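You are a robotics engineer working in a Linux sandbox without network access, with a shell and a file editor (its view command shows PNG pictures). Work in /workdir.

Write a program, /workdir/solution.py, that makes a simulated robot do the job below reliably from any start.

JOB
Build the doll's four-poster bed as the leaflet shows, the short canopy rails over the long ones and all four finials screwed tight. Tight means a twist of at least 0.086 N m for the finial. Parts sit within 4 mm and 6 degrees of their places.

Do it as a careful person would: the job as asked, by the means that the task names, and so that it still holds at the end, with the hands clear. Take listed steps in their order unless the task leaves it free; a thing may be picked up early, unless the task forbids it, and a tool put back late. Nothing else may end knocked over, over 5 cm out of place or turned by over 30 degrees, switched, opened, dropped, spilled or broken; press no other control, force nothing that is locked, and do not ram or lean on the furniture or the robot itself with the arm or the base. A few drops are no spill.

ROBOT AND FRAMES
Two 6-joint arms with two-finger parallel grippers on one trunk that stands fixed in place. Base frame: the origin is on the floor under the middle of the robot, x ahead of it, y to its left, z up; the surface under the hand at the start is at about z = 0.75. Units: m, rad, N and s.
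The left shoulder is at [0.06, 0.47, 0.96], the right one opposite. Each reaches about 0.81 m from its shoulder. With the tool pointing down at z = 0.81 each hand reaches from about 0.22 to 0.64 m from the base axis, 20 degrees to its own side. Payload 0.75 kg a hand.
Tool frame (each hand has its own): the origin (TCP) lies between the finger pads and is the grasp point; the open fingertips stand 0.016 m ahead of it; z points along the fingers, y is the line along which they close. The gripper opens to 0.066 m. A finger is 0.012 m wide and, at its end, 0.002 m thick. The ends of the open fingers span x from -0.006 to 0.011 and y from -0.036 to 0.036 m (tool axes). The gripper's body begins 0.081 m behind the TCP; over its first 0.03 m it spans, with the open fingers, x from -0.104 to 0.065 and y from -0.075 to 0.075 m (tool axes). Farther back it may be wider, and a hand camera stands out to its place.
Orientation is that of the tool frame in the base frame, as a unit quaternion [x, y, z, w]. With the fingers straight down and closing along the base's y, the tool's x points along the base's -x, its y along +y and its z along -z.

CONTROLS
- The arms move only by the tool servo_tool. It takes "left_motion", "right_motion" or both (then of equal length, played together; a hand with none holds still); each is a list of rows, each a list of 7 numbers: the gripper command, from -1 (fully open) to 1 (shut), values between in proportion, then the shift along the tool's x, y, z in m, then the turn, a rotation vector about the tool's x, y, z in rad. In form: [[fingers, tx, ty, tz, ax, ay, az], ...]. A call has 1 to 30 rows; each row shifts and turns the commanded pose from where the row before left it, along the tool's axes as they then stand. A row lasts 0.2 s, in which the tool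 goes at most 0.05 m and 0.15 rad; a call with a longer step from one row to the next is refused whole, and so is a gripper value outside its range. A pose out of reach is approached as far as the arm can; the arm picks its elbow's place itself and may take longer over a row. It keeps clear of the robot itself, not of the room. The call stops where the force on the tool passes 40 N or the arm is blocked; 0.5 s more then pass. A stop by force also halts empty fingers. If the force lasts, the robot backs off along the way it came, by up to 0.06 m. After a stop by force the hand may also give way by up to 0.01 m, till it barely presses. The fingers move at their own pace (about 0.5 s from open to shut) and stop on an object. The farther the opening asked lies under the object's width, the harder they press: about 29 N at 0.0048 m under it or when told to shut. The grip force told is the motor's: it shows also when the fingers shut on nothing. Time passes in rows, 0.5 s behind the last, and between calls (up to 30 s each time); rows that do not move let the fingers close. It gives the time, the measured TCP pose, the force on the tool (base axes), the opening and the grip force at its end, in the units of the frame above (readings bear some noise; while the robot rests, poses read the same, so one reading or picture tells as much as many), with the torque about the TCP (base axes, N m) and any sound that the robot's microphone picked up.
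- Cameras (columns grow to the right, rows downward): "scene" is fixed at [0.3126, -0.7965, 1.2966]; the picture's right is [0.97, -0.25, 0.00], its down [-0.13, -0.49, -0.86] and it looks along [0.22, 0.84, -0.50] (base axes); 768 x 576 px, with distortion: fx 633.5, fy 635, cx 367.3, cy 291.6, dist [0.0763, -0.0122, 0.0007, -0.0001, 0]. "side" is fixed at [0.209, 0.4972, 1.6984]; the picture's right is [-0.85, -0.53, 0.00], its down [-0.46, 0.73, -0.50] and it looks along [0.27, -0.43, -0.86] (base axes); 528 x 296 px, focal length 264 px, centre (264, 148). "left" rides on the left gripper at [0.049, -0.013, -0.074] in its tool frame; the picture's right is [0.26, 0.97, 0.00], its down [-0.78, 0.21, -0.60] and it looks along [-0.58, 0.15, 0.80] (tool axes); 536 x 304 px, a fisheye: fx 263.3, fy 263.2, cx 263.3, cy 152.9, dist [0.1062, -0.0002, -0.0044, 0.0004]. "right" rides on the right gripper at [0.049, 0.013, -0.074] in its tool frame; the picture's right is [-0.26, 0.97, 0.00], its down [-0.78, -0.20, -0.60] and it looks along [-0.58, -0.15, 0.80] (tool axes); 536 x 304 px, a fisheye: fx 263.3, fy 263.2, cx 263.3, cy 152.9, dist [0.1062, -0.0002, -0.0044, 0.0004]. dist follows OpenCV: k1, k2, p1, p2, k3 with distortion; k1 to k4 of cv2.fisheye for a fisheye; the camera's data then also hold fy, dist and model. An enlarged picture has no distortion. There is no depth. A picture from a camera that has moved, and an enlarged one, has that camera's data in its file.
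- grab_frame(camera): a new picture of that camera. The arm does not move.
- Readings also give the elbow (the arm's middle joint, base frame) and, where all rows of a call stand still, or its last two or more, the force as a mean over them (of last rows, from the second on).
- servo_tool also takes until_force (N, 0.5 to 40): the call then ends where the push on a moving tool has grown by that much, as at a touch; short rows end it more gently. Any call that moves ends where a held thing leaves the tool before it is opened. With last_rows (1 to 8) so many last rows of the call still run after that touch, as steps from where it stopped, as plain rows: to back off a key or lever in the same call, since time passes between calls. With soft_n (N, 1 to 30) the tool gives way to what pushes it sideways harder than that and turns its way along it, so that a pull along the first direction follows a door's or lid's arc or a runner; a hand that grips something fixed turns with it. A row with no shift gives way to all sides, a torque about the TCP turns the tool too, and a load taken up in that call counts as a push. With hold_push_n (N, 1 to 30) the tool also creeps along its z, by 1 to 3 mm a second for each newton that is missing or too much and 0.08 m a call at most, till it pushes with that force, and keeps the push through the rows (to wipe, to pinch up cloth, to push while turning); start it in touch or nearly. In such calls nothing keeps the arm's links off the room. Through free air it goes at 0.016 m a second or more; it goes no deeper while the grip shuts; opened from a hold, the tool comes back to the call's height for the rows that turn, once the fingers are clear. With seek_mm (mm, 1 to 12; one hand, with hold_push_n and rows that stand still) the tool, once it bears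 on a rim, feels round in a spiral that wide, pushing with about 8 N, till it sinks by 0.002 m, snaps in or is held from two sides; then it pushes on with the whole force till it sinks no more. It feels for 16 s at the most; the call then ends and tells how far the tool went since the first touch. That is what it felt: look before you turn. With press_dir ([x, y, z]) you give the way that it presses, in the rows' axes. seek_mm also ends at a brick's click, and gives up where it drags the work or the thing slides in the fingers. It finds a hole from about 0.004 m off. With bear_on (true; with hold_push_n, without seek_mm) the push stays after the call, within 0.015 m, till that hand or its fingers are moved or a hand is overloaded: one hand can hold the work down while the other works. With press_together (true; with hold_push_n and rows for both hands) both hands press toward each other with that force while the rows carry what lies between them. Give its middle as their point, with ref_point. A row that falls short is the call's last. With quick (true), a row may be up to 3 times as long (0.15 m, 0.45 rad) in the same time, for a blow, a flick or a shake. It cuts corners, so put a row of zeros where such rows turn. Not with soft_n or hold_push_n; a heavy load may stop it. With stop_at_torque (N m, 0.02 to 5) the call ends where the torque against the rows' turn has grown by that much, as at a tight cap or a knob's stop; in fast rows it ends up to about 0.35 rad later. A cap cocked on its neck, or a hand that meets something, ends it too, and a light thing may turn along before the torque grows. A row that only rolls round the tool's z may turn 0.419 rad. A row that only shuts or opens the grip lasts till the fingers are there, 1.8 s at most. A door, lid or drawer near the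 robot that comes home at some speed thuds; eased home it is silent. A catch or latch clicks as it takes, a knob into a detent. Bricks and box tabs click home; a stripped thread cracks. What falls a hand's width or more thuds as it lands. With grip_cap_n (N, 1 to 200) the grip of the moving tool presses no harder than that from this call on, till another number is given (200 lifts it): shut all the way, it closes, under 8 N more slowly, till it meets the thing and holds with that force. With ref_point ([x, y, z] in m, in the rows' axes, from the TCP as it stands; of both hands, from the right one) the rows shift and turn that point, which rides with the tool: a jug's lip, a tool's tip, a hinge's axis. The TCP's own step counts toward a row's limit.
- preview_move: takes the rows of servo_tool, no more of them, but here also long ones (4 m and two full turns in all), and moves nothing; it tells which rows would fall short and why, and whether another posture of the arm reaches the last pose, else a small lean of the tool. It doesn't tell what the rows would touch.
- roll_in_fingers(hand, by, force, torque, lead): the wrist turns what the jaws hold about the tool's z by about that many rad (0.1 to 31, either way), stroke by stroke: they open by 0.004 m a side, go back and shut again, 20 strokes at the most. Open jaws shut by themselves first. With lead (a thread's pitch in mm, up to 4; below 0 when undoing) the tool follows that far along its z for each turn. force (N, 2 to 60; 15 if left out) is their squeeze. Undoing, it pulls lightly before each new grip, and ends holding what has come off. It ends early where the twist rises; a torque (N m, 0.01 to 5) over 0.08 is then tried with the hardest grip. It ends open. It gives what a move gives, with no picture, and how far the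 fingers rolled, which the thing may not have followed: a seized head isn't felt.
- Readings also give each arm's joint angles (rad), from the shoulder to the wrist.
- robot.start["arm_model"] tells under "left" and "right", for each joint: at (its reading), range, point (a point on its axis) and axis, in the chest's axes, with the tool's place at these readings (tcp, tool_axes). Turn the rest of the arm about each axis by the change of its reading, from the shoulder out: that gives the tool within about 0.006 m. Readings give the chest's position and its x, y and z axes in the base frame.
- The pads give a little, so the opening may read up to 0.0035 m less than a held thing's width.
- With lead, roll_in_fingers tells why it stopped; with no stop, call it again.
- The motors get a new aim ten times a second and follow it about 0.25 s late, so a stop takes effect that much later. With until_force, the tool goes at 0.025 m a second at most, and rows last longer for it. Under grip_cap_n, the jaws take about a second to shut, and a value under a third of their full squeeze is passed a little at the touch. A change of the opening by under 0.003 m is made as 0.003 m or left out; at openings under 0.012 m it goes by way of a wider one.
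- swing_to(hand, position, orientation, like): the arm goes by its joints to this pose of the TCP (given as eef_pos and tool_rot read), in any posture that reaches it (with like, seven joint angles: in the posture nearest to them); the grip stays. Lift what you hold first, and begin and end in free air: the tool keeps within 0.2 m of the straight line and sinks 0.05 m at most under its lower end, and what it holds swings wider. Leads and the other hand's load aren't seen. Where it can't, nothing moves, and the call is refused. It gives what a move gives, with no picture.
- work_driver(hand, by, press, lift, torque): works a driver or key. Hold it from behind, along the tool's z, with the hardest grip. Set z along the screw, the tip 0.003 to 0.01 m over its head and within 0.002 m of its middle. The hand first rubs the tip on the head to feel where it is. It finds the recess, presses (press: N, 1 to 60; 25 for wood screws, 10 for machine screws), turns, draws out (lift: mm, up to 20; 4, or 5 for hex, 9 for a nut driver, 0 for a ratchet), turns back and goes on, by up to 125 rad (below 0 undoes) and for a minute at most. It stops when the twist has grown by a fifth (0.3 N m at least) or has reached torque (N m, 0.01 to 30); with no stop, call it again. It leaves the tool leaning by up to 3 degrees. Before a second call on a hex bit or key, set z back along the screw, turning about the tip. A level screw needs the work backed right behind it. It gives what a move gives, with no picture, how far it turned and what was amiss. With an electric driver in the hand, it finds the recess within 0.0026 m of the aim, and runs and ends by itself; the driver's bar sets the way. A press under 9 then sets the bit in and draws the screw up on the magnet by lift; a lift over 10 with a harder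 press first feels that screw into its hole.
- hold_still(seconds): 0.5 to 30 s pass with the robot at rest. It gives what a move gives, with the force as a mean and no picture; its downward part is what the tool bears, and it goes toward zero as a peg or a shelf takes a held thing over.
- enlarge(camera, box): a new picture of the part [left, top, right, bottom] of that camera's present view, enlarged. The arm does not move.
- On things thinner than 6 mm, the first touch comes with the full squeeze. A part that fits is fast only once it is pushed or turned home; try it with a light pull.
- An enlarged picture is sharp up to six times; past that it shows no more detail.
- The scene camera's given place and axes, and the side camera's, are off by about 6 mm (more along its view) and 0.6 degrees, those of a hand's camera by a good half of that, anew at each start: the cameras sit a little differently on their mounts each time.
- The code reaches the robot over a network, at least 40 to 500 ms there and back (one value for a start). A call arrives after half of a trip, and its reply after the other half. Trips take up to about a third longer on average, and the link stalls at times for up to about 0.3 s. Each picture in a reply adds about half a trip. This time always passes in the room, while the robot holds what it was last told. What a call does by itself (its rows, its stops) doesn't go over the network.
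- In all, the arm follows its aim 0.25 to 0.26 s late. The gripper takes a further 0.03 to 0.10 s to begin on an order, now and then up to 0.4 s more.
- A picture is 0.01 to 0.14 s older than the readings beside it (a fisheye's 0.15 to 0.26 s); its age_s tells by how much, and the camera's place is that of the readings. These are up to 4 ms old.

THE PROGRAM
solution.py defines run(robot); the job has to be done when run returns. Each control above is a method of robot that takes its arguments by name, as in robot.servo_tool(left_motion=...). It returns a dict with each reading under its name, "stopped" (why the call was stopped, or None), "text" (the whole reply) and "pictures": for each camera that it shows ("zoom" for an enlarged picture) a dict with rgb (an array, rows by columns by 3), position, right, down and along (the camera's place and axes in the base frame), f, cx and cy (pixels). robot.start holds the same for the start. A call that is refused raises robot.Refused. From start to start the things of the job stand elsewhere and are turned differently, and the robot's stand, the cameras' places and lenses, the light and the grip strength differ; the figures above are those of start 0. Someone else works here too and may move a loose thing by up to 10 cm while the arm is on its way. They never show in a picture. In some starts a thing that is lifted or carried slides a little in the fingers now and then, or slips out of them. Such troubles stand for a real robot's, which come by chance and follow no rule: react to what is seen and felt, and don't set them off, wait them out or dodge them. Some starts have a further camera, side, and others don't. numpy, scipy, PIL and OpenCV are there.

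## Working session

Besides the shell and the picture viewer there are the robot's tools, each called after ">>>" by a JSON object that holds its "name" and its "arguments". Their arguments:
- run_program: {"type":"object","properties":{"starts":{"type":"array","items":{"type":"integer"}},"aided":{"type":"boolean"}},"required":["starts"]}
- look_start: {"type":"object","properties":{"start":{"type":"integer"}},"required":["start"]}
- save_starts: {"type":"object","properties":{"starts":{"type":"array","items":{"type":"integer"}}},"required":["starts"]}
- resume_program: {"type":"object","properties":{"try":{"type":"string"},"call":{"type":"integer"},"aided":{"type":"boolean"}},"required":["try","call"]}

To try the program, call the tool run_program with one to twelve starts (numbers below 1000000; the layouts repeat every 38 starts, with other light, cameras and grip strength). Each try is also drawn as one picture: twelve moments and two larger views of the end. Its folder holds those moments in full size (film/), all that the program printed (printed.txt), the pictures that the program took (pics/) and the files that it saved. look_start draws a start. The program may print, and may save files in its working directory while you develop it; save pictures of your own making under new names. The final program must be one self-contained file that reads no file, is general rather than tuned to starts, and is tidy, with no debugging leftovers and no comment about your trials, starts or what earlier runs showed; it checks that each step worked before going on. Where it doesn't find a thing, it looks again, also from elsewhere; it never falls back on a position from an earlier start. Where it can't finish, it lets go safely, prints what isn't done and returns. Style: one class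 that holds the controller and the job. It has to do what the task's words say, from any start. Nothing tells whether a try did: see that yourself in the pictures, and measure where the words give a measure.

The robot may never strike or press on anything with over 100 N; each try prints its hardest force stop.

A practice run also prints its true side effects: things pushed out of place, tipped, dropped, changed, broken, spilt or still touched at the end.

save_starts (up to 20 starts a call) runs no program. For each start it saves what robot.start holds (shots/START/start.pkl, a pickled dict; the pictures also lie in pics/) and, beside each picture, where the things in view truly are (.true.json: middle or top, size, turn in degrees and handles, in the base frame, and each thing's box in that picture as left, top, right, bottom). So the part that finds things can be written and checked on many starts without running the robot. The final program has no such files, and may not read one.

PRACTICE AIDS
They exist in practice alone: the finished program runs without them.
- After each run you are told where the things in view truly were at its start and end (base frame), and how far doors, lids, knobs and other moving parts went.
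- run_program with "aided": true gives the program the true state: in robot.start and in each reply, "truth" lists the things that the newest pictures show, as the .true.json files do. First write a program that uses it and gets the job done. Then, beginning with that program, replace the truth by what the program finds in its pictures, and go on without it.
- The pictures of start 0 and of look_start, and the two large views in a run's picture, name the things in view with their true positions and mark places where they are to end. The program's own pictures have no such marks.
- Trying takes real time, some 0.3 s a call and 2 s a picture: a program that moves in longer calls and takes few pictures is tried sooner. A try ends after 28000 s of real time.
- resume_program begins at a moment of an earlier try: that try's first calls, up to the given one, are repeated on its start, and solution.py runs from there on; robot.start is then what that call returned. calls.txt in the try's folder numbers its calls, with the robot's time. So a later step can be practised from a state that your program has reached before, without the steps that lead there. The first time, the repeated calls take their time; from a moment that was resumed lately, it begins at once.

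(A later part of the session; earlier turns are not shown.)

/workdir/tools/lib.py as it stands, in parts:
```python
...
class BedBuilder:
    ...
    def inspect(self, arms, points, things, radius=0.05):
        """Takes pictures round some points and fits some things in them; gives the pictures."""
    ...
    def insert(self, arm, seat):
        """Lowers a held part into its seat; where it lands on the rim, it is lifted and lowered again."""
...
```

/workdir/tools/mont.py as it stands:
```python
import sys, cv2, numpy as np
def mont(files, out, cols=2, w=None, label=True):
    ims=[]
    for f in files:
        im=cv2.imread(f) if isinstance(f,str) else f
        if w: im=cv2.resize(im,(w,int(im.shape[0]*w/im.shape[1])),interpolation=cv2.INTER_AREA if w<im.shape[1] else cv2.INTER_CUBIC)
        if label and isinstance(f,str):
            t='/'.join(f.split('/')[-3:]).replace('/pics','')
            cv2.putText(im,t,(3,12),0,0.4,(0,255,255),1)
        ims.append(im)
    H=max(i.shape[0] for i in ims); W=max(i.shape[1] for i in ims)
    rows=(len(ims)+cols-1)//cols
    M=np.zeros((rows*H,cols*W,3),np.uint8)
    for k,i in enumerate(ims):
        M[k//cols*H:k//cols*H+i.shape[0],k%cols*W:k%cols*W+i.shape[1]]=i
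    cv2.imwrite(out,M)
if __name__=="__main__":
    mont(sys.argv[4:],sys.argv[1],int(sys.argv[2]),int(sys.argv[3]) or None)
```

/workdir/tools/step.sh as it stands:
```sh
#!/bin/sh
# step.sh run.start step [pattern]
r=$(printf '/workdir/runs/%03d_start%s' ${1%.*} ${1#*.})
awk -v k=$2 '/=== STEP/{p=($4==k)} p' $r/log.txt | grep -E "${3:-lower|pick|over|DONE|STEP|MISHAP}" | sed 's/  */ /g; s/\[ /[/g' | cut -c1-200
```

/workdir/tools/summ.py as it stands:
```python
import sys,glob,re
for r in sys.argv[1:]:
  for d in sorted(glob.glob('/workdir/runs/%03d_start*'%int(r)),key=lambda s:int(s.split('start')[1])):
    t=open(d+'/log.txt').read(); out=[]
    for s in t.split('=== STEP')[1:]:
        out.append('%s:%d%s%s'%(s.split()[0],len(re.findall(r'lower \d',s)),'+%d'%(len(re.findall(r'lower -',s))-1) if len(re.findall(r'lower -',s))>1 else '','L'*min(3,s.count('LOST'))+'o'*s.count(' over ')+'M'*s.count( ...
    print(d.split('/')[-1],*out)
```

>>> {"name": "run_program", "arguments": {"starts": [38,39,40,41,42,43], "aided": true}}

```text
start 38: the program ran to its end; ended at 2104 s after 1117 calls; force stops 0; side effects: none; picture: runs/025_start38/film.png
truly, at the start (base frame, m): doll bed frame middle [0.512, 0.051, 0.78], turned -94.0 degrees; bed slat middle [0.326, 0.361, 0.771], turned -94.0 degrees; bed slat middle [0.384, 0.357, 0.771], turned -94.0 degrees; bed slat middle [0.442, 0.353, 0.771], turned -94.0 degrees; bed slat middle [0.5, 0.349, 0.771], turned -94.0 degrees; doll bed headboard middle [0.45, -0.21, 0.811], turned -90.0 degrees; doll bed footboard middle [0.45, -0.3, 0.793], turned -90.0 degrees; bedpost middle [0.585, -0.171, 0.853], turned -90.0 degrees; bedpost middle [0.585, -0.227, 0.853], turned -90.0 degrees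; bedpost middle [0.585, -0.283, 0.853], turned -90.0 degrees; bedpost middle [0.585, -0.339, 0.853], turned -90.0 degrees; long canopy rail middle [0.305, 0.044, 0.77], turned -94.0 degrees; short canopy rail middle [0.556, 0.345, 0.77], turned -94.0 degrees; long canopy rail middle [0.356, 0.04, 0.77], turned -94.0 degrees; short canopy rail middle [0.61, 0.341, 0.77], turned -94.0 degrees; finial middle [0.335, -0.171, 0.771], turned -90.0 degrees
truly, at the end (base frame, m): doll bed frame middle [0.509, 0.047, 0.78], turned -97.0 degrees; bed slat middle [0.519, 0.133, 0.805], turned -6.0 degrees; bed slat middle [0.512, 0.076, 0.805], turned -7.0 degrees; bed slat middle [0.506, 0.018, 0.805], turned -6.0 degrees; bed slat middle [0.499, -0.04, 0.805], turned -7.0 degrees; doll bed headboard middle [0.524, 0.181, 0.845], turned 84.0 degrees; doll bed footboard middle [0.494, -0.087, 0.827], turned -97.0 degrees; bedpost middle [0.414, -0.078, 0.887], turned -9.0 degrees; bedpost middle [0.573, -0.096, 0.887], turned -100.0 degrees; bedpost middle [0.444, 0.19, 0.887], turned -98.0 degrees; bedpost middle [0.604, 0.172, 0.887], turned -8.0 degrees; long canopy rail middle [0.588, 0.039, 0.962], turned -96.0 degrees; short canopy rail middle [0.524, 0.181, 0.97], turned -7.0 degrees; long canopy rail middle [0.43, 0.057, 0.962], turned -96.0 degrees; short canopy rail middle [0.494, -0.087, 0.97], turned 173.0 degrees; finial middle [0.604, 0.172, 0.987], turned -105.0 degrees

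start 39: the program ran to its end; ended at 3016 s after 1324 calls; force stops 0; side effects: none; picture: runs/025_start39/film.png
truly, at the start (base frame, m): doll bed frame middle [0.523, -0.042, 0.78], turned -94.0 degrees; bed slat middle [0.328, 0.24, 0.771], turned -88.0 degrees; bed slat middle [0.386, 0.242, 0.771], turned -88.0 degrees; bed slat middle [0.444, 0.245, 0.771], turned -88.0 degrees; bed slat middle [0.502, 0.247, 0.771], turned -88.0 degrees; doll bed headboard middle [0.45, -0.31, 0.811], turned -90.0 degrees; doll bed footboard middle [0.45, -0.4, 0.793], turned -90.0 degrees; bedpost middle [0.585, -0.271, 0.853], turned -90.0 degrees; bedpost middle [0.585, -0.327, 0.853], turned -90.0 degrees; bedpost middle [0.585, -0.383, 0.853], turned -90.0 degrees; bedpost middle [0.585, -0.439, 0.853], turned -90.0 degrees; long canopy rail middle [0.306, -0.05, 0.77], turned -90.0 degrees; short canopy rail middle [0.557, 0.249, 0.77], turned -88.0 degrees; long canopy rail middle [0.358, -0.05, 0.77], turned -90.0 degrees; short canopy rail middle [0.611, 0.252, 0.77], turned -88.0 degrees; finial middle [0.407, -0.194, 0.76], turned -104.0 degrees
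truly, at the end (base frame, m): doll bed frame middle [0.508, -0.018, 0.78], turned -93.0 degrees; bed slat middle [0.51, 0.011, 0.805], turned 177.0 degrees; bed slat middle [0.513, 0.068, 0.805], turned -3.0 degrees; bed slat middle [0.504, -0.105, 0.805], turned 177.0 degrees; bed slat middle [0.507, -0.047, 0.805], turned 177.0 degrees; doll bed headboard middle [0.515, 0.117, 0.845], turned 87.0 degrees; doll bed footboard middle [0.501, -0.153, 0.827], turned -93.0 degrees; bedpost middle [0.435, 0.121, 0.887], turned -6.0 degrees; bedpost middle [0.421, -0.149, 0.887], turned -5.0 degrees; bedpost middle [0.581, -0.157, 0.887], turned -96.0 degrees; bedpost middle [0.595, 0.113, 0.887], turned -4.0 degrees; long canopy rail middle [0.428, -0.015, 0.962], turned -93.0 degrees; short canopy rail middle [0.502, -0.154, 0.97], turned 177.0 degrees; long canopy rail middle [0.588, -0.022, 0.962], turned -93.0 degrees; short canopy rail middle [0.515, 0.117, 0.97], turned -3.0 degrees; finial middle [0.581, -0.157, 0.987], turned -2.0 degrees
Setback while trying to fit a finial: no grip brings the finial to its place
Setback while trying to fit a finial: no grip brings the finial to its place

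start 40: the program ran to its end; ended at 2408 s after 1211 calls; force stops 0; side effects: dollbed finial0 on the floor; picture: runs/025_start40/film.png
truly, at the start (base frame, m): doll bed frame middle [0.519, -0.051, 0.78], turned -85.0 degrees; bed slat middle [0.321, 0.245, 0.771], turned -90.0 degrees; bed slat middle [0.379, 0.245, 0.771], turned -90.0 degrees; bed slat middle [0.437, 0.245, 0.771], turned -90.0 degrees; bed slat middle [0.495, 0.245, 0.771], turned -90.0 degrees; doll bed headboard middle [0.45, -0.31, 0.811], turned -90.0 degrees; doll bed footboard middle [0.45, -0.4, 0.793], turned -90.0 degrees; bedpost middle [0.585, -0.271, 0.853], turned -90.0 degrees; bedpost middle [0.585, -0.327, 0.853], turned -90.0 degrees; bedpost middle [0.585, -0.383, 0.853], turned -90.0 degrees; bedpost middle [0.585, -0.439, 0.853], turned -90.0 degrees; long canopy rail middle [0.32, -0.047, 0.77], turned -92.0 degrees; short canopy rail middle [0.551, 0.245, 0.77], turned -90.0 degrees; long canopy rail middle [0.372, -0.05, 0.77], turned -92.0 degrees; short canopy rail middle [0.605, 0.245, 0.77], turned -90.0 degrees; finial middle [0.291, -0.241, 0.76], turned -108.0 degrees
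truly, at the end (base frame, m): doll bed frame middle [0.529, -0.047, 0.78], turned -84.0 degrees; bed slat middle [0.52, 0.039, 0.805], turned -174.0 degrees; bed slat middle [0.526, -0.019, 0.805], turned -174.0 degrees; bed slat middle [0.538, -0.134, 0.805], turned -174.0 degrees; bed slat middle [0.532, -0.076, 0.805], turned -174.0 degrees; doll bed headboard middle [0.516, 0.087, 0.845], turned 95.0 degrees; doll bed footboard middle [0.542, -0.181, 0.827], turned -84.0 degrees; bedpost middle [0.622, -0.174, 0.887], turned -83.0 degrees; bedpost middle [0.463, -0.19, 0.888], turned 5.0 degrees; bedpost middle [0.436, 0.079, 0.887], turned -175.0 degrees; bedpost middle [0.595, 0.095, 0.887], turned -85.0 degrees; long canopy rail middle [0.609, -0.039, 0.962], turned -85.0 degrees; short canopy rail middle [0.542, -0.182, 0.97], turned -174.0 degrees; long canopy rail middle [0.45, -0.055, 0.962], turned -84.0 degrees; short canopy rail middle [0.515, 0.087, 0.97], turned 5.0 degrees; finial middle [0.348, -0.117, 0.013], turned 92.0 degrees
Setback while trying to fit a finial: no grip brings the finial to its place
Setback while trying to fit a finial: the right arm fell short: stopped in row 5 (right hand): the held thing left the tool; the commanded pose is now the measured one
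Setback while trying to fit a finial: no finial is to be seen
Setback while trying to fit a finial: no grip brings the finial to its place
Setback while trying to fit a finial: no grip brings the finial to its place
Setback while trying to fit a finial: no grip brings the finial to its place
Setback while trying to fit a finial: no finial is to be seen
Not done: fit a finial; tighten a finial; tighten a finial; tighten a finial; tighten a finial; check the finished bed

start 41: the program ran to its end; ended at 2767 s after 1137 calls; force stops 0; side effects: none; picture: runs/025_start41/film.png
truly, at the start (base frame, m): doll bed frame middle [0.514, -0.069, 0.78], turned -88.0 degrees; bed slat middle [0.319, 0.235, 0.771], turned -87.0 degrees; bed slat middle [0.376, 0.238, 0.771], turned -87.0 degrees; bed slat middle [0.434, 0.242, 0.771], turned -87.0 degrees; bed slat middle [0.492, 0.246, 0.771], turned -87.0 degrees; doll bed headboard middle [0.45, -0.31, 0.811], turned -90.0 degrees; doll bed footboard middle [0.45, -0.4, 0.793], turned -90.0 degrees; bedpost middle [0.585, -0.271, 0.853], turned -90.0 degrees; bedpost middle [0.585, -0.327, 0.853], turned -90.0 degrees; bedpost middle [0.585, -0.383, 0.853], turned -90.0 degrees; bedpost middle [0.585, -0.439, 0.853], turned -90.0 degrees; long canopy rail middle [0.31, -0.054, 0.77], turned -95.0 degrees; short canopy rail middle [0.548, 0.249, 0.77], turned -87.0 degrees; long canopy rail middle [0.361, -0.059, 0.77], turned -95.0 degrees; short canopy rail middle [0.602, 0.252, 0.77], turned -87.0 degrees; finial middle [0.307, -0.25, 0.768], turned 55.0 degrees
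truly, at the end (base frame, m): doll bed frame middle [0.519, -0.067, 0.78], turned -90.0 degrees; bed slat middle [0.519, -0.039, 0.805], turned -180.0 degrees; bed slat middle [0.519, 0.02, 0.805], turned -180.0 degrees; bed slat middle [0.519, -0.154, 0.805], turned -180.0 degrees; bed slat middle [0.519, -0.096, 0.805], turned -180.0 degrees; doll bed headboard middle [0.519, 0.068, 0.845], turned 90.0 degrees; doll bed footboard middle [0.519, -0.202, 0.827], turned -90.0 degrees; bedpost middle [0.439, -0.202, 0.887], turned -92.0 degrees; bedpost middle [0.599, -0.202, 0.887], turned 177.0 degrees; bedpost middle [0.439, 0.068, 0.887], turned 178.0 degrees; bedpost middle [0.599, 0.068, 0.887], turned -92.0 degrees; long canopy rail middle [0.599, -0.067, 0.962], turned -90.0 degrees; short canopy rail middle [0.518, 0.067, 0.97], turned 0.0 degrees; long canopy rail middle [0.439, -0.067, 0.962], turned -90.0 degrees; short canopy rail middle [0.519, -0.202, 0.97], turned 180.0 degrees; finial middle [0.599, 0.068, 0.987], turned -149.0 degrees

start 42: the program ran to its end; ended at 2588 s after 1297 calls; force stops 0; side effects: none; picture: runs/025_start42/film.png
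truly, at the start (base frame, m): doll bed frame middle [0.528, 0.052, 0.78], turned 92.0 degrees; bed slat middle [0.319, 0.356, 0.771], turned -94.0 degrees; bed slat middle [0.376, 0.351, 0.771], turned -94.0 degrees; bed slat middle [0.434, 0.347, 0.771], turned -94.0 degrees; bed slat middle [0.492, 0.342, 0.771], turned -94.0 degrees; doll bed headboard middle [0.45, -0.21, 0.811], turned -90.0 degrees; doll bed footboard middle [0.45, -0.3, 0.793], turned -90.0 degrees; bedpost middle [0.585, -0.171, 0.853], turned -90.0 degrees; bedpost middle [0.585, -0.227, 0.853], turned -90.0 degrees; bedpost middle [0.585, -0.283, 0.853], turned -90.0 degrees; bedpost middle [0.585, -0.339, 0.853], turned -90.0 degrees; long canopy rail middle [0.31, 0.044, 0.77], turned -94.0 degrees; short canopy rail middle [0.548, 0.338, 0.77], turned -94.0 degrees; long canopy rail middle [0.362, 0.04, 0.77], turned -94.0 degrees; short canopy rail middle [0.602, 0.334, 0.77], turned -94.0 degrees; finial middle [0.335, -0.171, 0.771], turned -90.0 degrees
truly, at the end (base frame, m): doll bed frame middle [0.535, 0.051, 0.78], turned 89.0 degrees; bed slat middle [0.535, 0.022, 0.805], turned 179.0 degrees; bed slat middle [0.535, 0.08, 0.805], turned -1.0 degrees; bed slat middle [0.536, 0.138, 0.805], turned -1.0 degrees; bed slat middle [0.534, -0.036, 0.805], turned -1.0 degrees; doll bed headboard middle [0.536, 0.186, 0.845], turned 90.0 degrees; doll bed footboard middle [0.534, -0.084, 0.827], turned -91.0 degrees; bedpost middle [0.613, -0.085, 0.887], turned -3.0 degrees; bedpost middle [0.453, -0.083, 0.887], turned -93.0 degrees; bedpost middle [0.456, 0.186, 0.887], turned -92.0 degrees; bedpost middle [0.616, 0.185, 0.888], turned -4.0 degrees; long canopy rail middle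 [0.614, 0.051, 0.962], turned -91.0 degrees; short canopy rail middle [0.536, 0.186, 0.97], turned 0.0 degrees; long canopy rail middle [0.454, 0.051, 0.962], turned -91.0 degrees; short canopy rail middle [0.533, -0.085, 0.97], turned 179.0 degrees; finial middle [0.616, 0.185, 0.987], turned -127.0 degrees
Setback while trying to fit a finial: the fingers did not get hold of the finial
Setback while trying to tighten a finial: the left arm fell short: stopped in row 5 (left hand): the held thing left the tool; the commanded pose is now the measured one

start 43: the program ran to its end; ended at 2417 s after 1232 calls; force stops 0; side effects: none; picture: runs/025_start43/film.png
truly, at the start (base frame, m): doll bed frame middle [0.516, 0.106, 0.78], turned -84.0 degrees; bed slat middle [0.326, 0.406, 0.771], turned -93.0 degrees; bed slat middle [0.383, 0.403, 0.771], turned -93.0 degrees; bed slat middle [0.441, 0.4, 0.771], turned -93.0 degrees; bed slat middle [0.499, 0.396, 0.771], turned -93.0 degrees; doll bed headboard middle [0.45, -0.16, 0.811], turned -90.0 degrees; doll bed footboard middle [0.45, -0.25, 0.793], turned -90.0 degrees; bedpost middle [0.585, -0.121, 0.853], turned -90.0 degrees; bedpost middle [0.585, -0.177, 0.853], turned -90.0 degrees; bedpost middle [0.585, -0.233, 0.853], turned -90.0 degrees; bedpost middle [0.585, -0.289, 0.853], turned -90.0 degrees; long canopy rail middle [0.314, 0.094, 0.77], turned -89.0 degrees; short canopy rail middle [0.555, 0.393, 0.77], turned -93.0 degrees; long canopy rail middle [0.366, 0.094, 0.77], turned -89.0 degrees; short canopy rail middle [0.609, 0.39, 0.77], turned -93.0 degrees; finial middle [0.335, -0.121, 0.771], turned -90.0 degrees
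truly, at the end (base frame, m): doll bed frame middle [0.506, 0.094, 0.78], turned -89.0 degrees; bed slat middle [0.507, 0.065, 0.805], turned -179.0 degrees; bed slat middle [0.505, 0.181, 0.805], turned 1.0 degrees; bed slat middle [0.506, 0.123, 0.805], turned 1.0 degrees; bed slat middle [0.507, 0.007, 0.805], turned 1.0 degrees; doll bed headboard middle [0.504, 0.229, 0.845], turned 91.0 degrees; doll bed footboard middle [0.509, -0.041, 0.827], turned 91.0 degrees; bedpost middle [0.429, -0.042, 0.887], turned -92.0 degrees; bedpost middle [0.589, -0.039, 0.887], turned 179.0 degrees; bedpost middle [0.423, 0.228, 0.888], turned -1.0 degrees; bedpost middle [0.584, 0.231, 0.888], turned -1.0 degrees; long canopy rail middle [0.586, 0.096, 0.962], turned -89.0 degrees; short canopy rail middle [0.503, 0.229, 0.97], turned 1.0 degrees; long canopy rail middle [0.426, 0.092, 0.962], turned -89.0 degrees; short canopy rail middle [0.508, -0.041, 0.97], turned -179.0 degrees; finial middle [0.584, 0.231, 0.987], turned -63.0 degrees
```

```bash
cd /workdir; python3 tools/summ.py 25; for s in 39 40 42; do echo == $s; grep -E 'STEP|MISHAP|pick|over|LOSE|FOUND|notfound|clasp' runs/025_start$s/log.txt | awk '/finial/{p=1} p' | sed 's/  */ /g; s/\[ /[/g' | awk '/fit a slat|fit a post|board|rail/{q=1} /finial|recover/{q=0} !q' | cut -c1-170; done
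```

```text
025_start38 fi:0 fi26:0 0:1 1:1 2:1 3:1 4:3o 5:5 6:4o 7:2 8:3 9:3 10:1 11:1 12:2 13:1o 14:0+1 15:0+1 16:0+1 17:0+1 ti26:0 ti27:0 ti28:0 ti29:0 ch:0
025_start39 fi:0 fi26:0 0:1 1:1 2:1o 3:1o 4:1o 5:1 6:2o 7:1 8:2 9:1 10:3 11:3+1 12:1 13:1o 14:0+1 15:0+1 16:0M re:0 16:0+1 17:0M re:0 17:0+1 ti26:0 ti27:0 ti28:0LLL ti29:0 ch:0
025_start40 fi:0 fi26:0 0:1 1:1 2:1o 3:4+9o 4:1o 5:2 6:2 7:1 8:2 9:1 10:1o 11:1 12:1 13:1o 14:0+1 15:0+1 16:0LLM re:0 16:0+1L 17:0M re:0 fi26:0 17:0M re:0L fi26:0 17:0M re:0 17:0M re:0L fi26:0 17:0M re:0L fi26:0 17:0M re:0 fi26:0 wi:0 wi:0 ta:0
025_start41 fi:0 fi26:0 0:2 1:4 2:1o 3:1o 4:2o 5:2 6:1 7:3 8:1 9:1 10:1o 11:1 12:1 13:1o 14:0+1 15:0+1 16:0+1 17:0+1 ti26:0 ti27:0 ti28:0 ti29:0 ch:0
025_start42 fi:0 fi26:0 0:2 1:1 2:1 3:1 4:1o 5:4 6:6o 7:3 8:1 9:2 10:1 11:1 12:1 13:1o 14:0M re:0 14:0+1L 15:0+1 16:0+1 17:0+1 ti26:0 ti27:0 ti28:0 ti29:0M re:0L ti29:0 ch:0L
025_start43 fi:0 fi26:0 0:2 1:2 2:1 3:1 4:3o 5:6 6:1o 7:1o 8:1 9:1 10:1 11:1 12:1 13:1o 14:0+1 15:0+1 16:0+1 17:0+1 ti26:0 ti27:0 ti28:0 ti29:0 ch:0
== 39
#68 === STEP fi26 task01 find a finial cpu 16 11:31:36
#74 FOUND finial 26 [258.4 -346.6 759.5] up [-56.6 -79.6 -21.6]
#78 FOUND finial 27 [338.1 -441.2 767.7] up [-95.4 -22.5 -19.6]
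#82 FOUND finial 28 [344.9 -387.1 767. ] up [-93.1 -30.1 -20.4]
#86 FOUND finial 29 [390.1 -212.9 760.1] up [-99.9 -2.3 -4.2]
#608 === STEP 14 task16 fit a finial cpu 117 11:55:41
#608 pick right 27 (-9,-3,12 t78 w21)
#613 clasp right opening 19.5 of 21.0
#622 pick left 27 (-9,-2,14 t65 w21)
#630 clasp left opening 19.2 of 21.0
#650 === STEP 15 task17 fit a finial cpu 125 11:57:54
#650 pick right 28 (-9,-3,12 t78 w21)
#655 clasp right opening 19.2 of 21.0
#674 === STEP 16 task18 fit a finial cpu 129 11:59:06
#674 pick right 29 (-9,-5,13 t90 w26)
#680 clasp right opening 25.2 of 26.0
#689 pick right 29 (-9,-5,13 t90 w26)
#694 clasp right opening 25.5 of 26.0
#702 pick left 29 (-9,-5,13 t90 w26)
#708 clasp left opening 25.5 of 26.0
#717 pick left 29 (-10,-3,9 t90 w21)
#722 clasp left opening 20.0 of 21.0
#731 MISHAP RuntimeError('no grip brings the finial to its place') install/install/fetch
#731 === STEP re task19 recover cpu 136 12:01:14
#742 === STEP 16 task20 fit a finial cpu 139 12:01:35
#742 pick right 29 (-9,-3,12 t78 w21)
#747 clasp right opening 19.2 of 21.0
#768 === STEP 17 task21 fit a finial cpu 142 12:02:56
#768 pick right 26 (-5,-9,13 t90 w26)
#774 clasp right opening 25.2 of 26.0
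#782 pick left 26 (-5,-9,13 t90 w26)
#788 clasp left opening 25.5 of 26.0
#796 pick left 26 (-5,-9,13 t90 w26)
#801 clasp left opening 25.5 of 26.0
#809 pick left 26 (-5,-9,13 t90 w26)
#814 clasp left opening 25.5 of 26.0
#822 MISHAP RuntimeError('no grip brings the finial to its place') install/install/fetch
#822 === STEP re task22 recover cpu 149 12:05:11
#831 === STEP 17 task23 fit a finial cpu 151 12:05:32
#831 pick left 26 (2,-8,15 t55 w21)
#836 clasp left opening 20.0 of 21.0
#854 === STEP ti26 task24 tighten a finial cpu 155 12:07:01
#926 === STEP ti27 task25 tighten a finial cpu 159 12:15:09
#1121 === STEP ti28 task26 tighten a finial cpu 170 12:30:18
#1206 === STEP ti29 task27 tighten a finial cpu 177 12:39:05
#1319 === STEP ch task28 check the finished bed cpu 191 12:52:10
== 40
#65 === STEP fi26 task01 find a finial cpu 15 11:31:46
#71 FOUND finial 26 [281.5 -242.8 759.2] up [-96.8 -13.7 -21.2]
#75 FOUND finial 27 [280. -365. 760.] up [-58.9 -77.7 -22.3]
#79 FOUND finial 28 [323.5 -327.6 768.7] up [-97.3 -23. -3.5]
#83 FOUND finial 29 [351.8 -429.2 768.5] up [-88.8 -46. -1.4]
#660 === STEP 14 task16 fit a finial cpu 113 11:56:38
#660 pick right 28 (-9,-3,12 t78 w21)
#665 clasp right opening 19.3 of 21.0
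#683 === STEP 15 task17 fit a finial cpu 117 11:58:00
#683 pick right 29 (-10,-3,9 t90 w21)
#689 clasp right opening 19.5 of 21.0
#708 === STEP 16 task18 fit a finial cpu 122 11:59:12
#708 pick right 27 (-5,-9,13 t90 w26)
#715 clasp right opening 25.4 of 26.0
#723 pick right 27 (-5,-9,13 t90 w26)
#728 clasp right opening 25.6 of 26.0
#736 pick right 27 (-9,-5,13 t90 w26)
#741 clasp right opening 25.4 of 26.0
#749 pick right 27 (-9,-5,13 t90 w26)
#754 clasp right opening 25.4 of 26.0
#762 MISHAP RuntimeError('no grip brings the finial to its place') install/install/fetch
#762 === STEP re task19 recover cpu 128 12:00:44
#774 === STEP 16 task20 fit a finial cpu 131 12:01:04
#774 pick right 27 (-9,-5,13 t90 w26)
#779 clasp right opening 25.4 of 26.0
#787 pick right 27 (-9,-5,13 t90 w26)
#792 clasp right opening 25.4 of 26.0
#800 pick right 27 (-9,-5,13 t90 w26)
#805 clasp right opening 25.6 of 26.0
#813 pick right 27 (-9,2,14 t65 w21)
#818 clasp right opening 19.5 of 21.0
#842 === STEP 17 task21 fit a finial cpu 139 12:03:43
#842 pick right 26 (-9,-2,6 t110 w21)
#850 clasp right opening 19.9 of 21.0
#853 MISHAP RuntimeError('the right arm fell short: stopped in row 5 (right hand): the held thing left the tool; the commanded pose is now the measured one') install/inst
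#853 === STEP re task22 recover cpu 140 12:04:06
#854 LOSE finial 26 [304.8 -280.7 852.6]
#863 === STEP fi26 task23 find a finial cpu 142 12:04:24
#883 notfound finial 26 [303.2 -293.6 13. ] up [0. 0. 100.]
#911 notfound finial 26 [303.2 -293.6 13. ] up [0. 0. 100.]
#919 notfound finial 26 [303.2 -293.6 13. ] up [0. 0. 100.]
#935 notfound finial 26 [303.2 -293.6 13. ] up [0. 0. 100.]
#943 === STEP 17 task24 fit a finial cpu 161 12:07:36
#943 MISHAP RuntimeError('no finial is to be seen') install/install
#943 === STEP re task25 recover cpu 161 12:07:36
#957 === STEP fi26 task26 find a finial cpu 164 12:08:11
#973 notfound finial 26 [303.2 -293.6 13. ] up [0. 0. 100.]
#981 notfound finial 26 [303.2 -293.6 13. ] up [0. 0. 100.]
#995 FOUND finial 26 [467.3 -314.5 764.3] up [-99.6 -8.1 -2.9]
#995 === STEP 17 task27 fit a finial cpu 178 12:09:51
#995 MISHAP RuntimeError('no grip brings the finial to its place') install/install/fetch
#995 === STEP re task28 recover cpu 178 12:09:52
#1005 === STEP 17 task29 fit a finial cpu 181 12:10:18
#1005 MISHAP RuntimeError('no grip brings the finial to its place') install/install/fetch
#1005 === STEP re task30 recover cpu 182 12:10:19
#1019 LOSE finial 26 [479.8 -315.4 764.7]
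#1021 === STEP fi26 task31 find a finial cpu 185 12:10:55
#1031 notfound finial 26 [466.9 -314.5 13. ] up [0. 0. 100.]
#1039 FOUND finial 26 [579. -272.4 766.1] up [-98.2 -11.3 -15.4]
#1039 === STEP 17 task32 fit a finial cpu 195 12:11:44
#1039 MISHAP RuntimeError('no grip brings the finial to its place') install/install/fetch
#1039 === STEP re task33 recover cpu 196 12:11:44
#1055 LOSE finial 26 [566.2 -273.6 768.1]
#1059 === STEP fi26 task34 find a finial cpu 199 12:12:26
#1073 notfound finial 26 [579. -272.3 13. ] up [0. 0. 100.]
#1101 notfound finial 26 [579. -272.3 13. ] up [0. 0. 100.]
#1109 notfound finial 26 [579. -272.3 13. ] up [0. 0. 100.]
#1133 notfound finial 26 [579. -272.3 13. ] up [0. 0. 100.]
#1139 === STEP 17 task35 fit a finial cpu 221 12:15:14
#1139 MISHAP RuntimeError('no finial is to be seen') install/install
#1139 === STEP re task36 recover cpu 221 12:15:14
#1147 === STEP fi26 task37 find a finial cpu 223 12:15:29
#1197 notfound finial 26 [579. -272.3 13. ] up [0. 0. 100.]
#1203 notfound finial 26 [579. -272.3 13. ] up [0. 0. 100.]
#1209 === STEP wi task38 withdraw cpu 234 12:17:22
#1209 === STEP wi task39 withdraw cpu 234 12:17:22
#1209 === STEP ta task40 take the hands away cpu 234 12:17:22
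== 42
#69 === STEP fi26 task01 find a finial cpu 16 11:31:27
#75 FOUND finial 26 [285.3 -301.1 759.3] up [-90.1 39. -19. ]
#79 FOUND finial 27 [288.9 -223.7 760.3] up [-93.5 28. -22. ]
#83 FOUND finial 28 [349.2 -322.8 768.6] up [-99.9 -3. -1.3]
#87 FOUND finial 29 [331.4 -172.9 771.5] up [-1.6 2.1 100. ]
#646 === STEP 14 task16 fit a finial cpu 107 11:54:14
#646 pick left 29 (-1,6,18 t35 w21)
#653 clasp left opening 0.0 of 21.0
#653 MISHAP RuntimeError('the fingers did not get hold of the finial') install/install/fetch/pick/pick/close_in/clasp/clasp
#653 === STEP re task17 recover cpu 108 11:54:35
#670 === STEP 14 task18 fit a finial cpu 111 11:55:06
#670 pick right 29 (0,0,20 t0 w21)
#675 clasp right opening 19.4 of 21.0
#683 pick left 29 (-4,1,19 t25 w21)
#689 clasp left opening 19.9 of 21.0
#708 === STEP 15 task19 fit a finial cpu 116 11:56:43
#708 pick right 28 (-9,0,14 t65 w21)
#713 clasp right opening 19.4 of 21.0
#732 === STEP 16 task20 fit a finial cpu 121 11:58:01
#732 pick right 27 (-9,3,12 t78 w21)
#737 clasp right opening 19.4 of 21.0
#754 === STEP 17 task21 fit a finial cpu 123 11:58:54
#754 pick right 26 (-9,2,6 t110 w21)
#759 clasp right opening 19.9 of 21.0
#780 === STEP ti26 task22 tighten a finial cpu 126 11:59:53
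#897 === STEP ti27 task23 tighten a finial cpu 136 12:12:11
#1066 === STEP ti28 task24 tighten a finial cpu 147 12:29:32
#1140 === STEP ti29 task25 tighten a finial cpu 153 12:36:58
#1205 MISHAP RuntimeError('the left arm fell short: stopped in row 5 (left hand): the held thing left the tool; the commanded pose is now the measured one') tighten/strok
#1205 === STEP re task26 recover cpu 156 12:42:21
#1219 === STEP ti29 task27 tighten a finial cpu 159 12:42:45
#1283 === STEP ch task28 check the finished bed cpu 163 12:47:57
```

>>> {"name": "look_start", "arguments": {"start": 4}}

```text
clock: 0.0
left_eef_pos: [0.3568, 0.218, 1.0613]
left_tool_rot: [0.001, 1.0, 0.004, -0.006]
left_contact_force: [1.0, 0.2, 0.3]
left_ft_torque: [-0.02, 0.0, -0.02]
left_opening: 0.0659
left_grip_force: 0.1
left_joint angles: [0.703, 0.112, 0.0, 1.428, 0.002, 1.618, 0.702]
left_elbow: [0.1309, 0.4099, 1.252]
right_eef_pos: [0.3369, -0.1084, 0.9943]
right_tool_rot: [-0.001, 1.0, -0.006, -0.005]
right_contact_force: [-1.0, 0.9, -0.1]
right_ft_torque: [0.01, -0.04, 0.01]
right_opening: 0.0659
right_grip_force: 0.1
right_joint angles: [0.918, 0.354, 0.0, 1.307, 0.002, 1.497, 0.915]
right_elbow: [0.157, -0.3429, 1.221]
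chest position: [0.0001, -0.0002, 0.9599]
chest axes: [[1.0, 0.0, 0.0], [0.0, 1.0, 0.0], [0.0, 0.0, 1.0]]
pictures: runs/026_start4/pics/000_scene.png, runs/026_start4/pics/000_right.png, runs/026_start4/pics/000_left.png, runs/026_start4/pics/000_side.png
```

View /workdir/runs/026_start4/pics/000_scene.png

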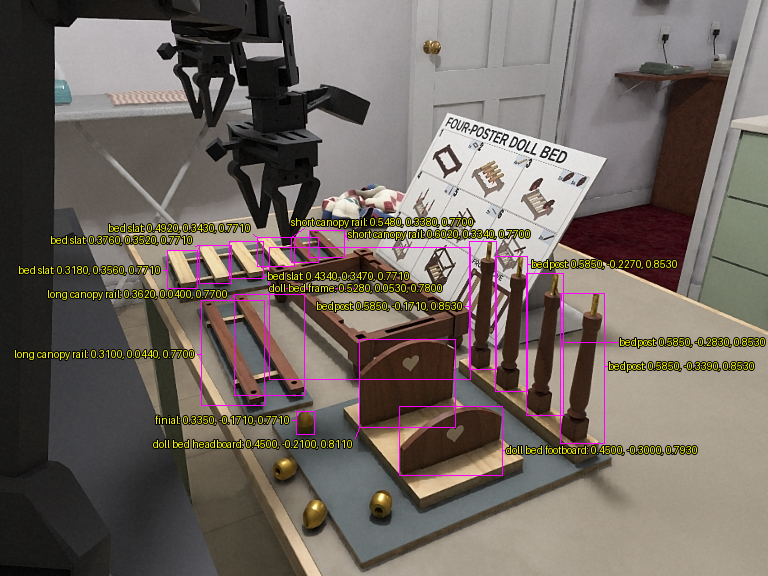

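View /workdir/runs/025_start42/film.png

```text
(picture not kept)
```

```bash
cd /workdir && for s in 38 39 41 42 43; do echo == $s; grep -E 'stroke.*(NNone|N25)|STEP ti' runs/025_start$s/log.txt | sed 's/  */ /g; s/\[ /[/g; s/tighten a finial//; s/bed.*//' | cut -c1-130; done
```

```text
== 38
#742 === STEP ti26 task20  cpu 135 11:56:56
#752 stroke l 9 t0 NNone 0.02/33.0 0.03/33.0 -0.03/33.0 0.00/33.0 [-134.9 -80.1 229.7] 
#804 stroke l 9 t0 N25 0.12/19.3 0.17/19.6 0.20/20.0 [-134.6 -80.2 224. ] 
#811 stroke l 9 t0 N25 0.04/19.6 0.15/19.6 0.14/20.2 0.08/19.7 [-134.6 -79.9 224. ] 
#812 === STEP ti27 task21  cpu 139 12:03:20
#821 stroke l 9 t45 NNone 0.19/32.8 0.17/32.8 0.17/32.8 -0.01/32.8 [-135.4 80.1 229.7] yaw -93 
#896 stroke l 9 t45 N25 0.28/19.3 0.35/19.5 [-135. 79.7 223.9] yaw -103 
#901 stroke l 9 t45 N25 0.28/19.7 0.41/19.5 [-135.9 79.9 224. ] yaw -104 
#902 === STEP ti28 task22  cpu 146 12:14:07
#914 stroke r 9 t0 NNone 0.01/33.7 0.03/33.7 0.01/33.7 0.04/33.7 [134.2 -78.4 229.8] 
#967 stroke r 9 t0 N25 0.11/20.0 0.06/19.5 0.18/19.5 0.16/20.2 [134.3 -79.9 224.1] 
#976 stroke r 9 t0 N25 0.17/20.0 0.05/19.7 0.17/19.5 0.17/20.2 [134.2 -79.7 224. ] 
#977 === STEP ti29 task23  cpu 151 12:21:44
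#985 stroke r 9 t45 NNone 0.18/33.0 0.13/33.0 0.05/33.0 0.05/33.0 [134.6 79.7 230. ] 
#1101 stroke r 9 t45 N25 0.17/19.5 0.27/19.3 0.15/19.7 0.18/20.0 [135.9 80.3 224. ] 
#1108 stroke r 9 t45 N25 0.18/20.2 0.19/19.5 0.19/19.7 0.12/20.0 [136. 80.4 224. ] 
== 39
#854 === STEP ti26 task24  cpu 155 12:07:01
#865 stroke r 9 t0 NNone 0.07/33.0 0.00/33.0 0.05/33.0 0.03/33.0 [134.9 -79.5 230.3] 
#916 stroke r 9 t0 N25 0.26/19.5 [134.3 -79.5 224. ] 
#925 stroke r 9 t0 N25 0.21/19.5 0.13/20.0 0.05/19.5 0.32/19.0 [134.4 -79.4 224. ] 
#926 === STEP ti27 task25  cpu 159 12:15:09
#937 stroke l 9 t45 NNone 0.11/33.8 0.06/33.8 0.07/33.8 0.09/33.8 [-136.5 80.4 230. ] 
#1116 stroke l 9 t45 N25 0.35/19.2 [-136.8 79.3 224.2] 
#1120 stroke l 9 t45 N25 0.32/19.2 [-136.7 79.1 224.2] 
#1121 === STEP ti28 task26  cpu 170 12:30:18
#1131 stroke l 9 t0 NNone 0.01/33.3 0.05/33.3 0.06/33.3 0.01/33.3 [-137. -76.2 230. ] 
#1198 stroke l 9 t0 N25 0.07/19.5 0.21/19.5 0.23/20.0 0.07/20.0 [-136.2 -79.6 224. ] 
#1205 stroke l 9 t0 N25 0.06/19.8 0.22/19.0 0.26/19.2 [-136.2 -79.6 224.1] 
#1206 === STEP ti29 task27  cpu 177 12:39:05
#1217 stroke r 9 t45 NNone 0.20/33.0 0.12/33.0 0.08/33.0 -0.05/33.0 [134.4 80.6 230.1] yaw 14 
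#1313 stroke r 9 t45 N25 0.31/19.2 0.34/19.2 [134.4 80. 224.1] yaw -1 
#1318 stroke r 9 t45 N25 0.19/19.5 0.34/19.5 [134.4 80.1 224. ] yaw -2 
== 41
#720 === STEP ti26 task20  cpu 107 12:01:26
#729 stroke r 9 t0 NNone 0.00/33.1 0.03/33.1 -0.01/33.1 -0.04/33.1 [134.2 -80.4 229.9] 
#783 stroke r 9 t0 N25 0.16/19.4 0.32/19.8 [134.5 -79.4 224. ] 
#790 stroke r 9 t0 N25 0.14/19.4 0.22/19.8 [134.5 -79.5 224. ] 
#791 === STEP ti27 task21  cpu 111 12:09:30
#801 stroke l 9 t45 NNone 0.15/33.1 0.06/33.1 0.04/33.1 0.12/33.1 [-136.2 79.3 230. ] yaw -132 
#944 stroke l 9 t45 N25 0.34/20.1 [-135.5 79. 224.1] yaw -143 
#952 stroke l 9 t45 N25 0.26/20.1 0.17/19.4 0.27/19.4 [-135.5 79. 224.1] yaw -149 
#953 === STEP ti28 task22  cpu 121 12:25:25
#961 stroke l 9 t25 NNone 0.14/33.4 0.15/33.4 0.12/33.4 0.07/33.4 [-135.3 -80.6 230.1] 
#1023 stroke l 9 t25 N25 0.34/19.8 [-135. -80.7 224. ] 
#1027 stroke l 9 t25 N25 0.37/19.8 [-135. -80.7 224. ] 
#1028 === STEP ti29 task23  cpu 127 12:35:11
#1039 stroke r 9 t45 NNone 0.15/32.7 0.14/32.7 0.13/32.7 0.05/32.7 [134.1 81.2 229.8] 
#1120 stroke r 9 t45 N25 0.25/20.1 0.24/19.4 0.31/19.4 [134.6 80.3 224. ] 
#1128 stroke r 9 t45 N25 0.32/20.1 0.14/19.8 0.29/19.4 0.16/20.1 [134.6 80.2 224.1] 
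== 42
#780 === STEP ti26 task22  cpu 126 11:59:53
#792 stroke r 9 t25 NNone 0.13/33.8 0.14/33.8 0.13/33.8 0.08/33.8 [134.6 -80.2 230. ] 
#880 stroke r 9 t25 N25 0.28/19.9 0.27/19.2 0.31/19.9 [135.2 -79.6 224.1] 
#889 stroke r 9 t25 N25 0.17/19.9 0.19/19.9 0.20/20.1 0.11/19.6 [135.1 -79.7 224.1] 
#896 stroke r 9 t25 N25 0.24/19.6 0.37/19.6 [135.2 -79.7 224.1] 
#897 === STEP ti27 task23  cpu 136 12:12:11
#907 stroke r 9 t55 NNone 0.18/33.5 0.14/33.5 -0.06/33.5 0.14/33.5 [136. 80.4 230. ] 
#1059 stroke r 9 t55 N25 0.35/19.4 0.33/20.1 [135.9 80. 224.1] 
#1065 stroke r 9 t55 N25 0.32/19.2 0.35/20.1 [136. 80. 224.1] 
#1066 === STEP ti28 task24  cpu 147 12:29:32
#1077 stroke l 9 t0 NNone 0.02/32.6 -0.01/32.6 0.02/32.6 0.01/32.6 [-134.3 -79.6 229.9] 
#1135 stroke l 9 t0 N25 0.07/20.1 0.07/20.1 0.11/20.1 0.14/20.1 [-133.8 -78.8 224.1] 
#1139 stroke l 9 t0 N25 0.11/19.4 0.25/19.4 [-133.9 -79.2 224. ] 
#1140 === STEP ti29 task25  cpu 153 12:36:58
#1150 stroke l 9 t45 NNone 0.12/33.3 0.15/33.3 0.06/33.3 0.03/33.3 [-134. 80.9 230.1] yaw -109 
#1219 === STEP ti29 task27  cpu 159 12:42:45
#1230 stroke l 9 t45 NNone 0.11/33.0 0.07/33.0 0.10/33.0 -0.02/33.0 [-134.5 81. 226.4] yaw -172 
#1278 stroke l 9 t45 N25 0.32/20.1 [-133.7 80.8 223.9] yaw -123 
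#1282 stroke l 9 t45 N25 0.29/20.1 [-133.6 80.7 223.9] yaw -127 
== 43
#738 === STEP ti26 task20  cpu 124 11:57:18
#750 stroke l 9 t0 NNone 0.06/33.0 0.01/33.0 0.02/33.0 0.07/33.0 [-134.8 -79.8 229.9] 
#801 stroke l 9 t0 N25 0.26/19.2 [-134.8 -79.6 224. ] 
#810 stroke l 9 t0 N25 0.21/19.6 0.14/20.0 0.08/19.7 0.24/19.4 [-134.8 -79.7 224. ] 
#811 === STEP ti27 task21  cpu 130 12:03:38
#820 stroke r 9 t55 NNone 0.09/33.5 0.02/33.5 0.09/33.5 0.15/33.5 [134.9 80.6 229.8] 
#1027 stroke r 9 t55 N25 0.17/18.6 0.07/17.6 [136.3 79.6 224. ] 
#1035 stroke r 9 t55 N25 0.16/18.6 0.15/18.5 0.19/17.3 [136.3 79.5 224.1] 
#1043 stroke r 9 t55 N25 0.14/18.5 0.18/18.5 0.21/17.3 [136.3 79.5 224. ] 
#1044 === STEP ti28 task22  cpu 147 12:25:35
#1053 stroke r 9 t25 NNone 0.12/33.3 0.11/33.3 0.06/33.3 0.01/33.3 [135.2 -79.6 229.9] 
#1126 stroke r 9 t25 N25 0.20/19.7 0.22/19.4 0.32/19.8 [136.3 -79.5 224. ] 
#1131 stroke r 9 t25 N25 0.25/20.0 0.12/19.5 0.33/19.7 [136.1 -79.5 224.1] 
#1132 === STEP ti29 task23  cpu 159 12:35:04
#1143 stroke l 9 t35 NNone 0.20/33.4 0.17/33.4 0.12/33.4 0.06/33.4 [-134.9 80.3 229.8] yaw -49 
#1216 stroke l 9 t35 N25 0.26/19.3 0.29/19.1 0.35/19.2 [-133.7 80.4 224.1] yaw -61 
#1224 stroke l 9 t35 N25 0.33/20.0 0.18/19.8 0.30/19.4 [-133.5 80.4 224. ] yaw -63 
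```

```bash
cd /workdir && tools/step.sh 25.40 3 | cut -c1-150; grep -E '^#6(4[6-9]|5[0-4]) ' runs/025_start42/log.txt | sed 's/  */ /g; s/\[ /[/g' | cut -c1-200
```

```text
#190 === STEP 3 task05 fit a slat cpu 38 11:36:21
#190 pick left 16 (-74,0,15 t40 w26)
#197 over right (31,0,12 t10 w26) [338.2 -78.2 977. ]
#220 lower 1 [-0.4 0.1 11.4 -0.6 0.1 11.7] -> [0.2 0.5 2.9 -0.5 0.5 1.8] sd [0.9 1.8 3.3] aside [0.]
#225 lower -3 [0.2 0.5 2.9 -0.5 0.5 1.8] -> [0.2 0.6 2.9 -0.3 0.6 0.5] sd [0.9 1.7 2.9] aside [0.]
#230 lower -6 [0.2 0.6 2.9 -0.3 0.6 0.5] -> [-0. 0.8 2.7 -0.6 0.9 0.7] sd [0.9 1.7 3.3] aside [0.]
#235 lower -10 [-0. 0.8 2.7 -0.6 0.9 0.7] -> [-0.1 1. 3.6 -0.7 1.1 0.6] sd [0.9 1.7 3.9] aside [0.]
#242 lower 1 [-0.3 -0. 12. 0.8 -0. 11.1] -> [-1.5 0.9 3.1 -1. 0.9 1.9] sd [0.9 1.7 3.4] aside [-0.1 -0.1 -0. 0.2 -0.1 -0. ]
#247 lower -3 [-1.5 0.9 3.1 -1. 0.9 1.9] -> [-1.1 1. 3.4 -1. 1. 1.3] sd [0.9 1.8 4. ] aside [0.]
#252 lower -6 [-1.1 1. 3.4 -1. 1. 1.3] -> [-1.5 2.3 3.9 -1. 2.3 1. ] sd [0.8 1.6 2.5] aside [0.]
#257 lower -10 [-1.5 2.3 3.9 -1. 2.3 1. ] -> [-1.8 3.3 3.7 -1. 3.3 1.2] sd [0.8 1.6 2.9] aside [0.]
#264 lower 1 [0.8 -0.2 12. 0.7 -0.2 11.7] -> [-0.6 0.4 3.9 -0.3 0.4 2. ] sd [0.8 1.6 2.7] aside [0.4 -0.4 -0. 0.4 -0.4 -0. ]
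#269 lower -3 [-0.6 0.4 3.9 -0.3 0.4 2. ] -> [-0.7 1.3 3.1 -0.8 1.3 1.3] sd [0.8 1.5 2.4] aside [0.]
#274 lower -6 [-0.7 1.3 3.1 -0.8 1.3 1.3] -> [-1. 1.9 3.5 -0.8 2. 0.9] sd [0.8 1.5 2.4] aside [0.]
#279 lower -10 [-1. 1.9 3.5 -0.8 2. 0.9] -> [-1.5 2.8 3.7 -1. 2.8 0.9] sd [0.8 1.6 2.5] aside [0.]
#286 lower 1 [1.2 -0. 10.9 1. -0. 10.9] -> [0.6 0.1 2.7 -0.2 0.1 2. ] sd [0.8 1.5 2.3] aside [0.5 -0.5 -0. 0.5 -0.5 -0. ]
#291 lower -3 [0.6 0.1 2.7 -0.2 0.1 2. ] -> [0.6 0.4 -0. -0.1 0.4 0.2] sd [0.9 1.7 3.7] aside [0.]
#298 DONE [-0.4 -0.2 0.3 12.9 -1. 2. ]
#646 trk frame 8 q0.79 l644:15/1.00 r646:182/0.78 h9 [0.4 -0.5 0. 0. 0. 1.4] 0.73 0.78 0.79 0.79 0.79 0.73 0.73 0.80 0.71
#646 trk long rail 12 q0.96 l644:156/0.98 r646:171/0.94 h1 [0.1 -0. 0. 0.9 0.1 0.1]
#646 trk long rail 13 q0.96 l643:164/0.96 r645:41/1.00 r646:15/0.90 h1 [0. -0. 0. -1.4 0.2 0.1]
#646 trk post 22 q0.96 l643:98/0.98 r645:23/0.91 h1 [0. 0. -0.1 -0.3 0.4 -1.1]
#646 trk post 23 q0.79 l644:83/0.82 r646:84/0.76 h1 [-0. -0. 0. -0.1 -0. -1. ]
#646 trk short rail 19 q0.94 l643:234/0.97 l644:229/0.93 r645:148/0.97 r646:199/0.91 h1 [0.1 -0.2 -0.7 12.9 -3.9 -0.1]
#646 DONE [1. -0.6 0.2 11.2 -1.2 0.6]
#646 === STEP 14 task16 fit a finial cpu 107 11:54:14
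#646 pick left 29 (-1,6,18 t35 w21)
#648 trk finial 29 q0.91 l648:58/0.91 h3 [-14.4 -63.3 2.9 17.2 -1.2 -6.3] 0.00 0.00 0.91
#653 clasp left opening 0.0 of 21.0
#653 MISHAP RuntimeError('the fingers did not get hold of the finial') install/install/fetch/pick/pick/close_in/clasp/clasp
#653 === STEP re task17 recover cpu 108 11:54:35
```

```bash
cd /workdir && cat tools/ov.sh; tools/ov.sh 25.42 2 600 648 >/dev/null; grep -E 'finial 2[79]' runs/025_start42/log.txt | awk -F'[# ]' '$2<680' | sed 's/  */ /g; s/\[ /[/g' | cut -c1-200 | tail -15; python3 - <<'E'
import sys; sys.path.insert(0,'/workdir/tools')
from off import *
import inspect
print(inspect.getsource(sys.modules['off'])[:1800])
E
```

```text
#!/bin/sh
# tools/ov.sh run.start cols width n n n
r=$(printf '/workdir/runs/%03d_start%s' ${1%.*} ${1#*.}); c=$2; w=$3; shift 3
cd $r/ov; python3 /workdir/tools/mont.py /workdir/tmp/a.png $c $w $(for n in "$@"; do printf '%04d.jpg ' $n; done)
#79 see r finial 27 n94 q0.91 s0.7 [-0.5 0.1 0.1 -4.4 -6.5 -0. ]
#79 FOUND finial 27 [288.9 -223.7 760.3] up [-93.5 28. -22. ]
#87 see r finial 29 n77 q0.93 s0.7 [0.1 -0.3 0.1 -1.8 6.9 -0. ]
#87 FOUND finial 29 [331.4 -172.9 771.5] up [-1.6 2.1 100. ]
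#648 trk finial 29 q0.91 l648:58/0.91 h3 [-14.4 -63.3 2.9 17.2 -1.2 -6.3] 0.00 0.00 0.91
#666 trk finial 27 q0.92 r666:80/0.92 h1 [-0.2 -0.3 -0.5 -3.8 -5.5 -0.6]
#670 trk finial 29 q0.95 r670:68/0.95 h1 [0.4 -8.9 -0.9 -17.2 -2.4 4.7]
#672 trk finial 29 q0.93 r672:66/0.93 h1 [0.6 0.3 -0.1 -7.5 -1.9 1.3]
#677 trk finial 29 q0.77 r677:42/0.77 h1 [0.1 -0.1 -0.6 0.5 -14.7 -0.7]
#679 trk finial 29 q0.94 r679:45/0.94 h2 [-0.3 0.5 0. -30.8 -5.5 -1.4] 0.71 0.94
import os,sys,glob
os.environ['OMP_NUM_THREADS']='1'
sys.path.insert(0,'/workdir/tools')
from lib import *
os.makedirs('/workdir/tmp/off',exist_ok=True); os.chdir('/workdir/tmp/off')
def rundir(r): return glob.glob('/workdir/runs/%03d_start%s'%tuple([int(r.split('.')[0]),r.split('.')[1]]))[0]
def shots(r): return [int(f[-8:-4]) for f in sorted(glob.glob(rundir(r)+'/st/v*.pkl'))]
def load(r,n,state=None):
    "state just before picture n (or another state, with the arms of that picture)"
    d=Dev(None,rundir(r)+'/st/v%04d.pkl'%n); name,pic=d.shot
    if state:
        e=Dev(None,rundir(r)+'/st/%s.pkl'%state)
        for a,b in zip(e.arms,d.arms): a.q,a.opening=b.q,b.opening; e.reset(a.tool,a.joints,pose(),np.repeat([.2,1.3],3)); e.pose_joints(a)
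        d=e
    d.robot.n=n; arm=d.arms[name=='right']
    return d,d.develop(arm,pic)
def mont(files,cols=3,w=620,out='/workdir/tmp/a.png'): os.system('python3 /workdir/tools/mont.py %s %d %d %s'%(out,cols,w,' '.join(f if isinstance(f,str) else 'ov/%04d.jpg'%f for f in files)))
def replies(r):
    f=open(rundir(r)+'/replies.pkl','rb'); out={}
    while 1:
        try: e=pickle.load(f); out[e[0]]=e[1:]
        except Exception: return out
def extra(rep): return [l for l in rep['text'].split('\n') if not l.startswith(('left','right','chest','clock'))]
```

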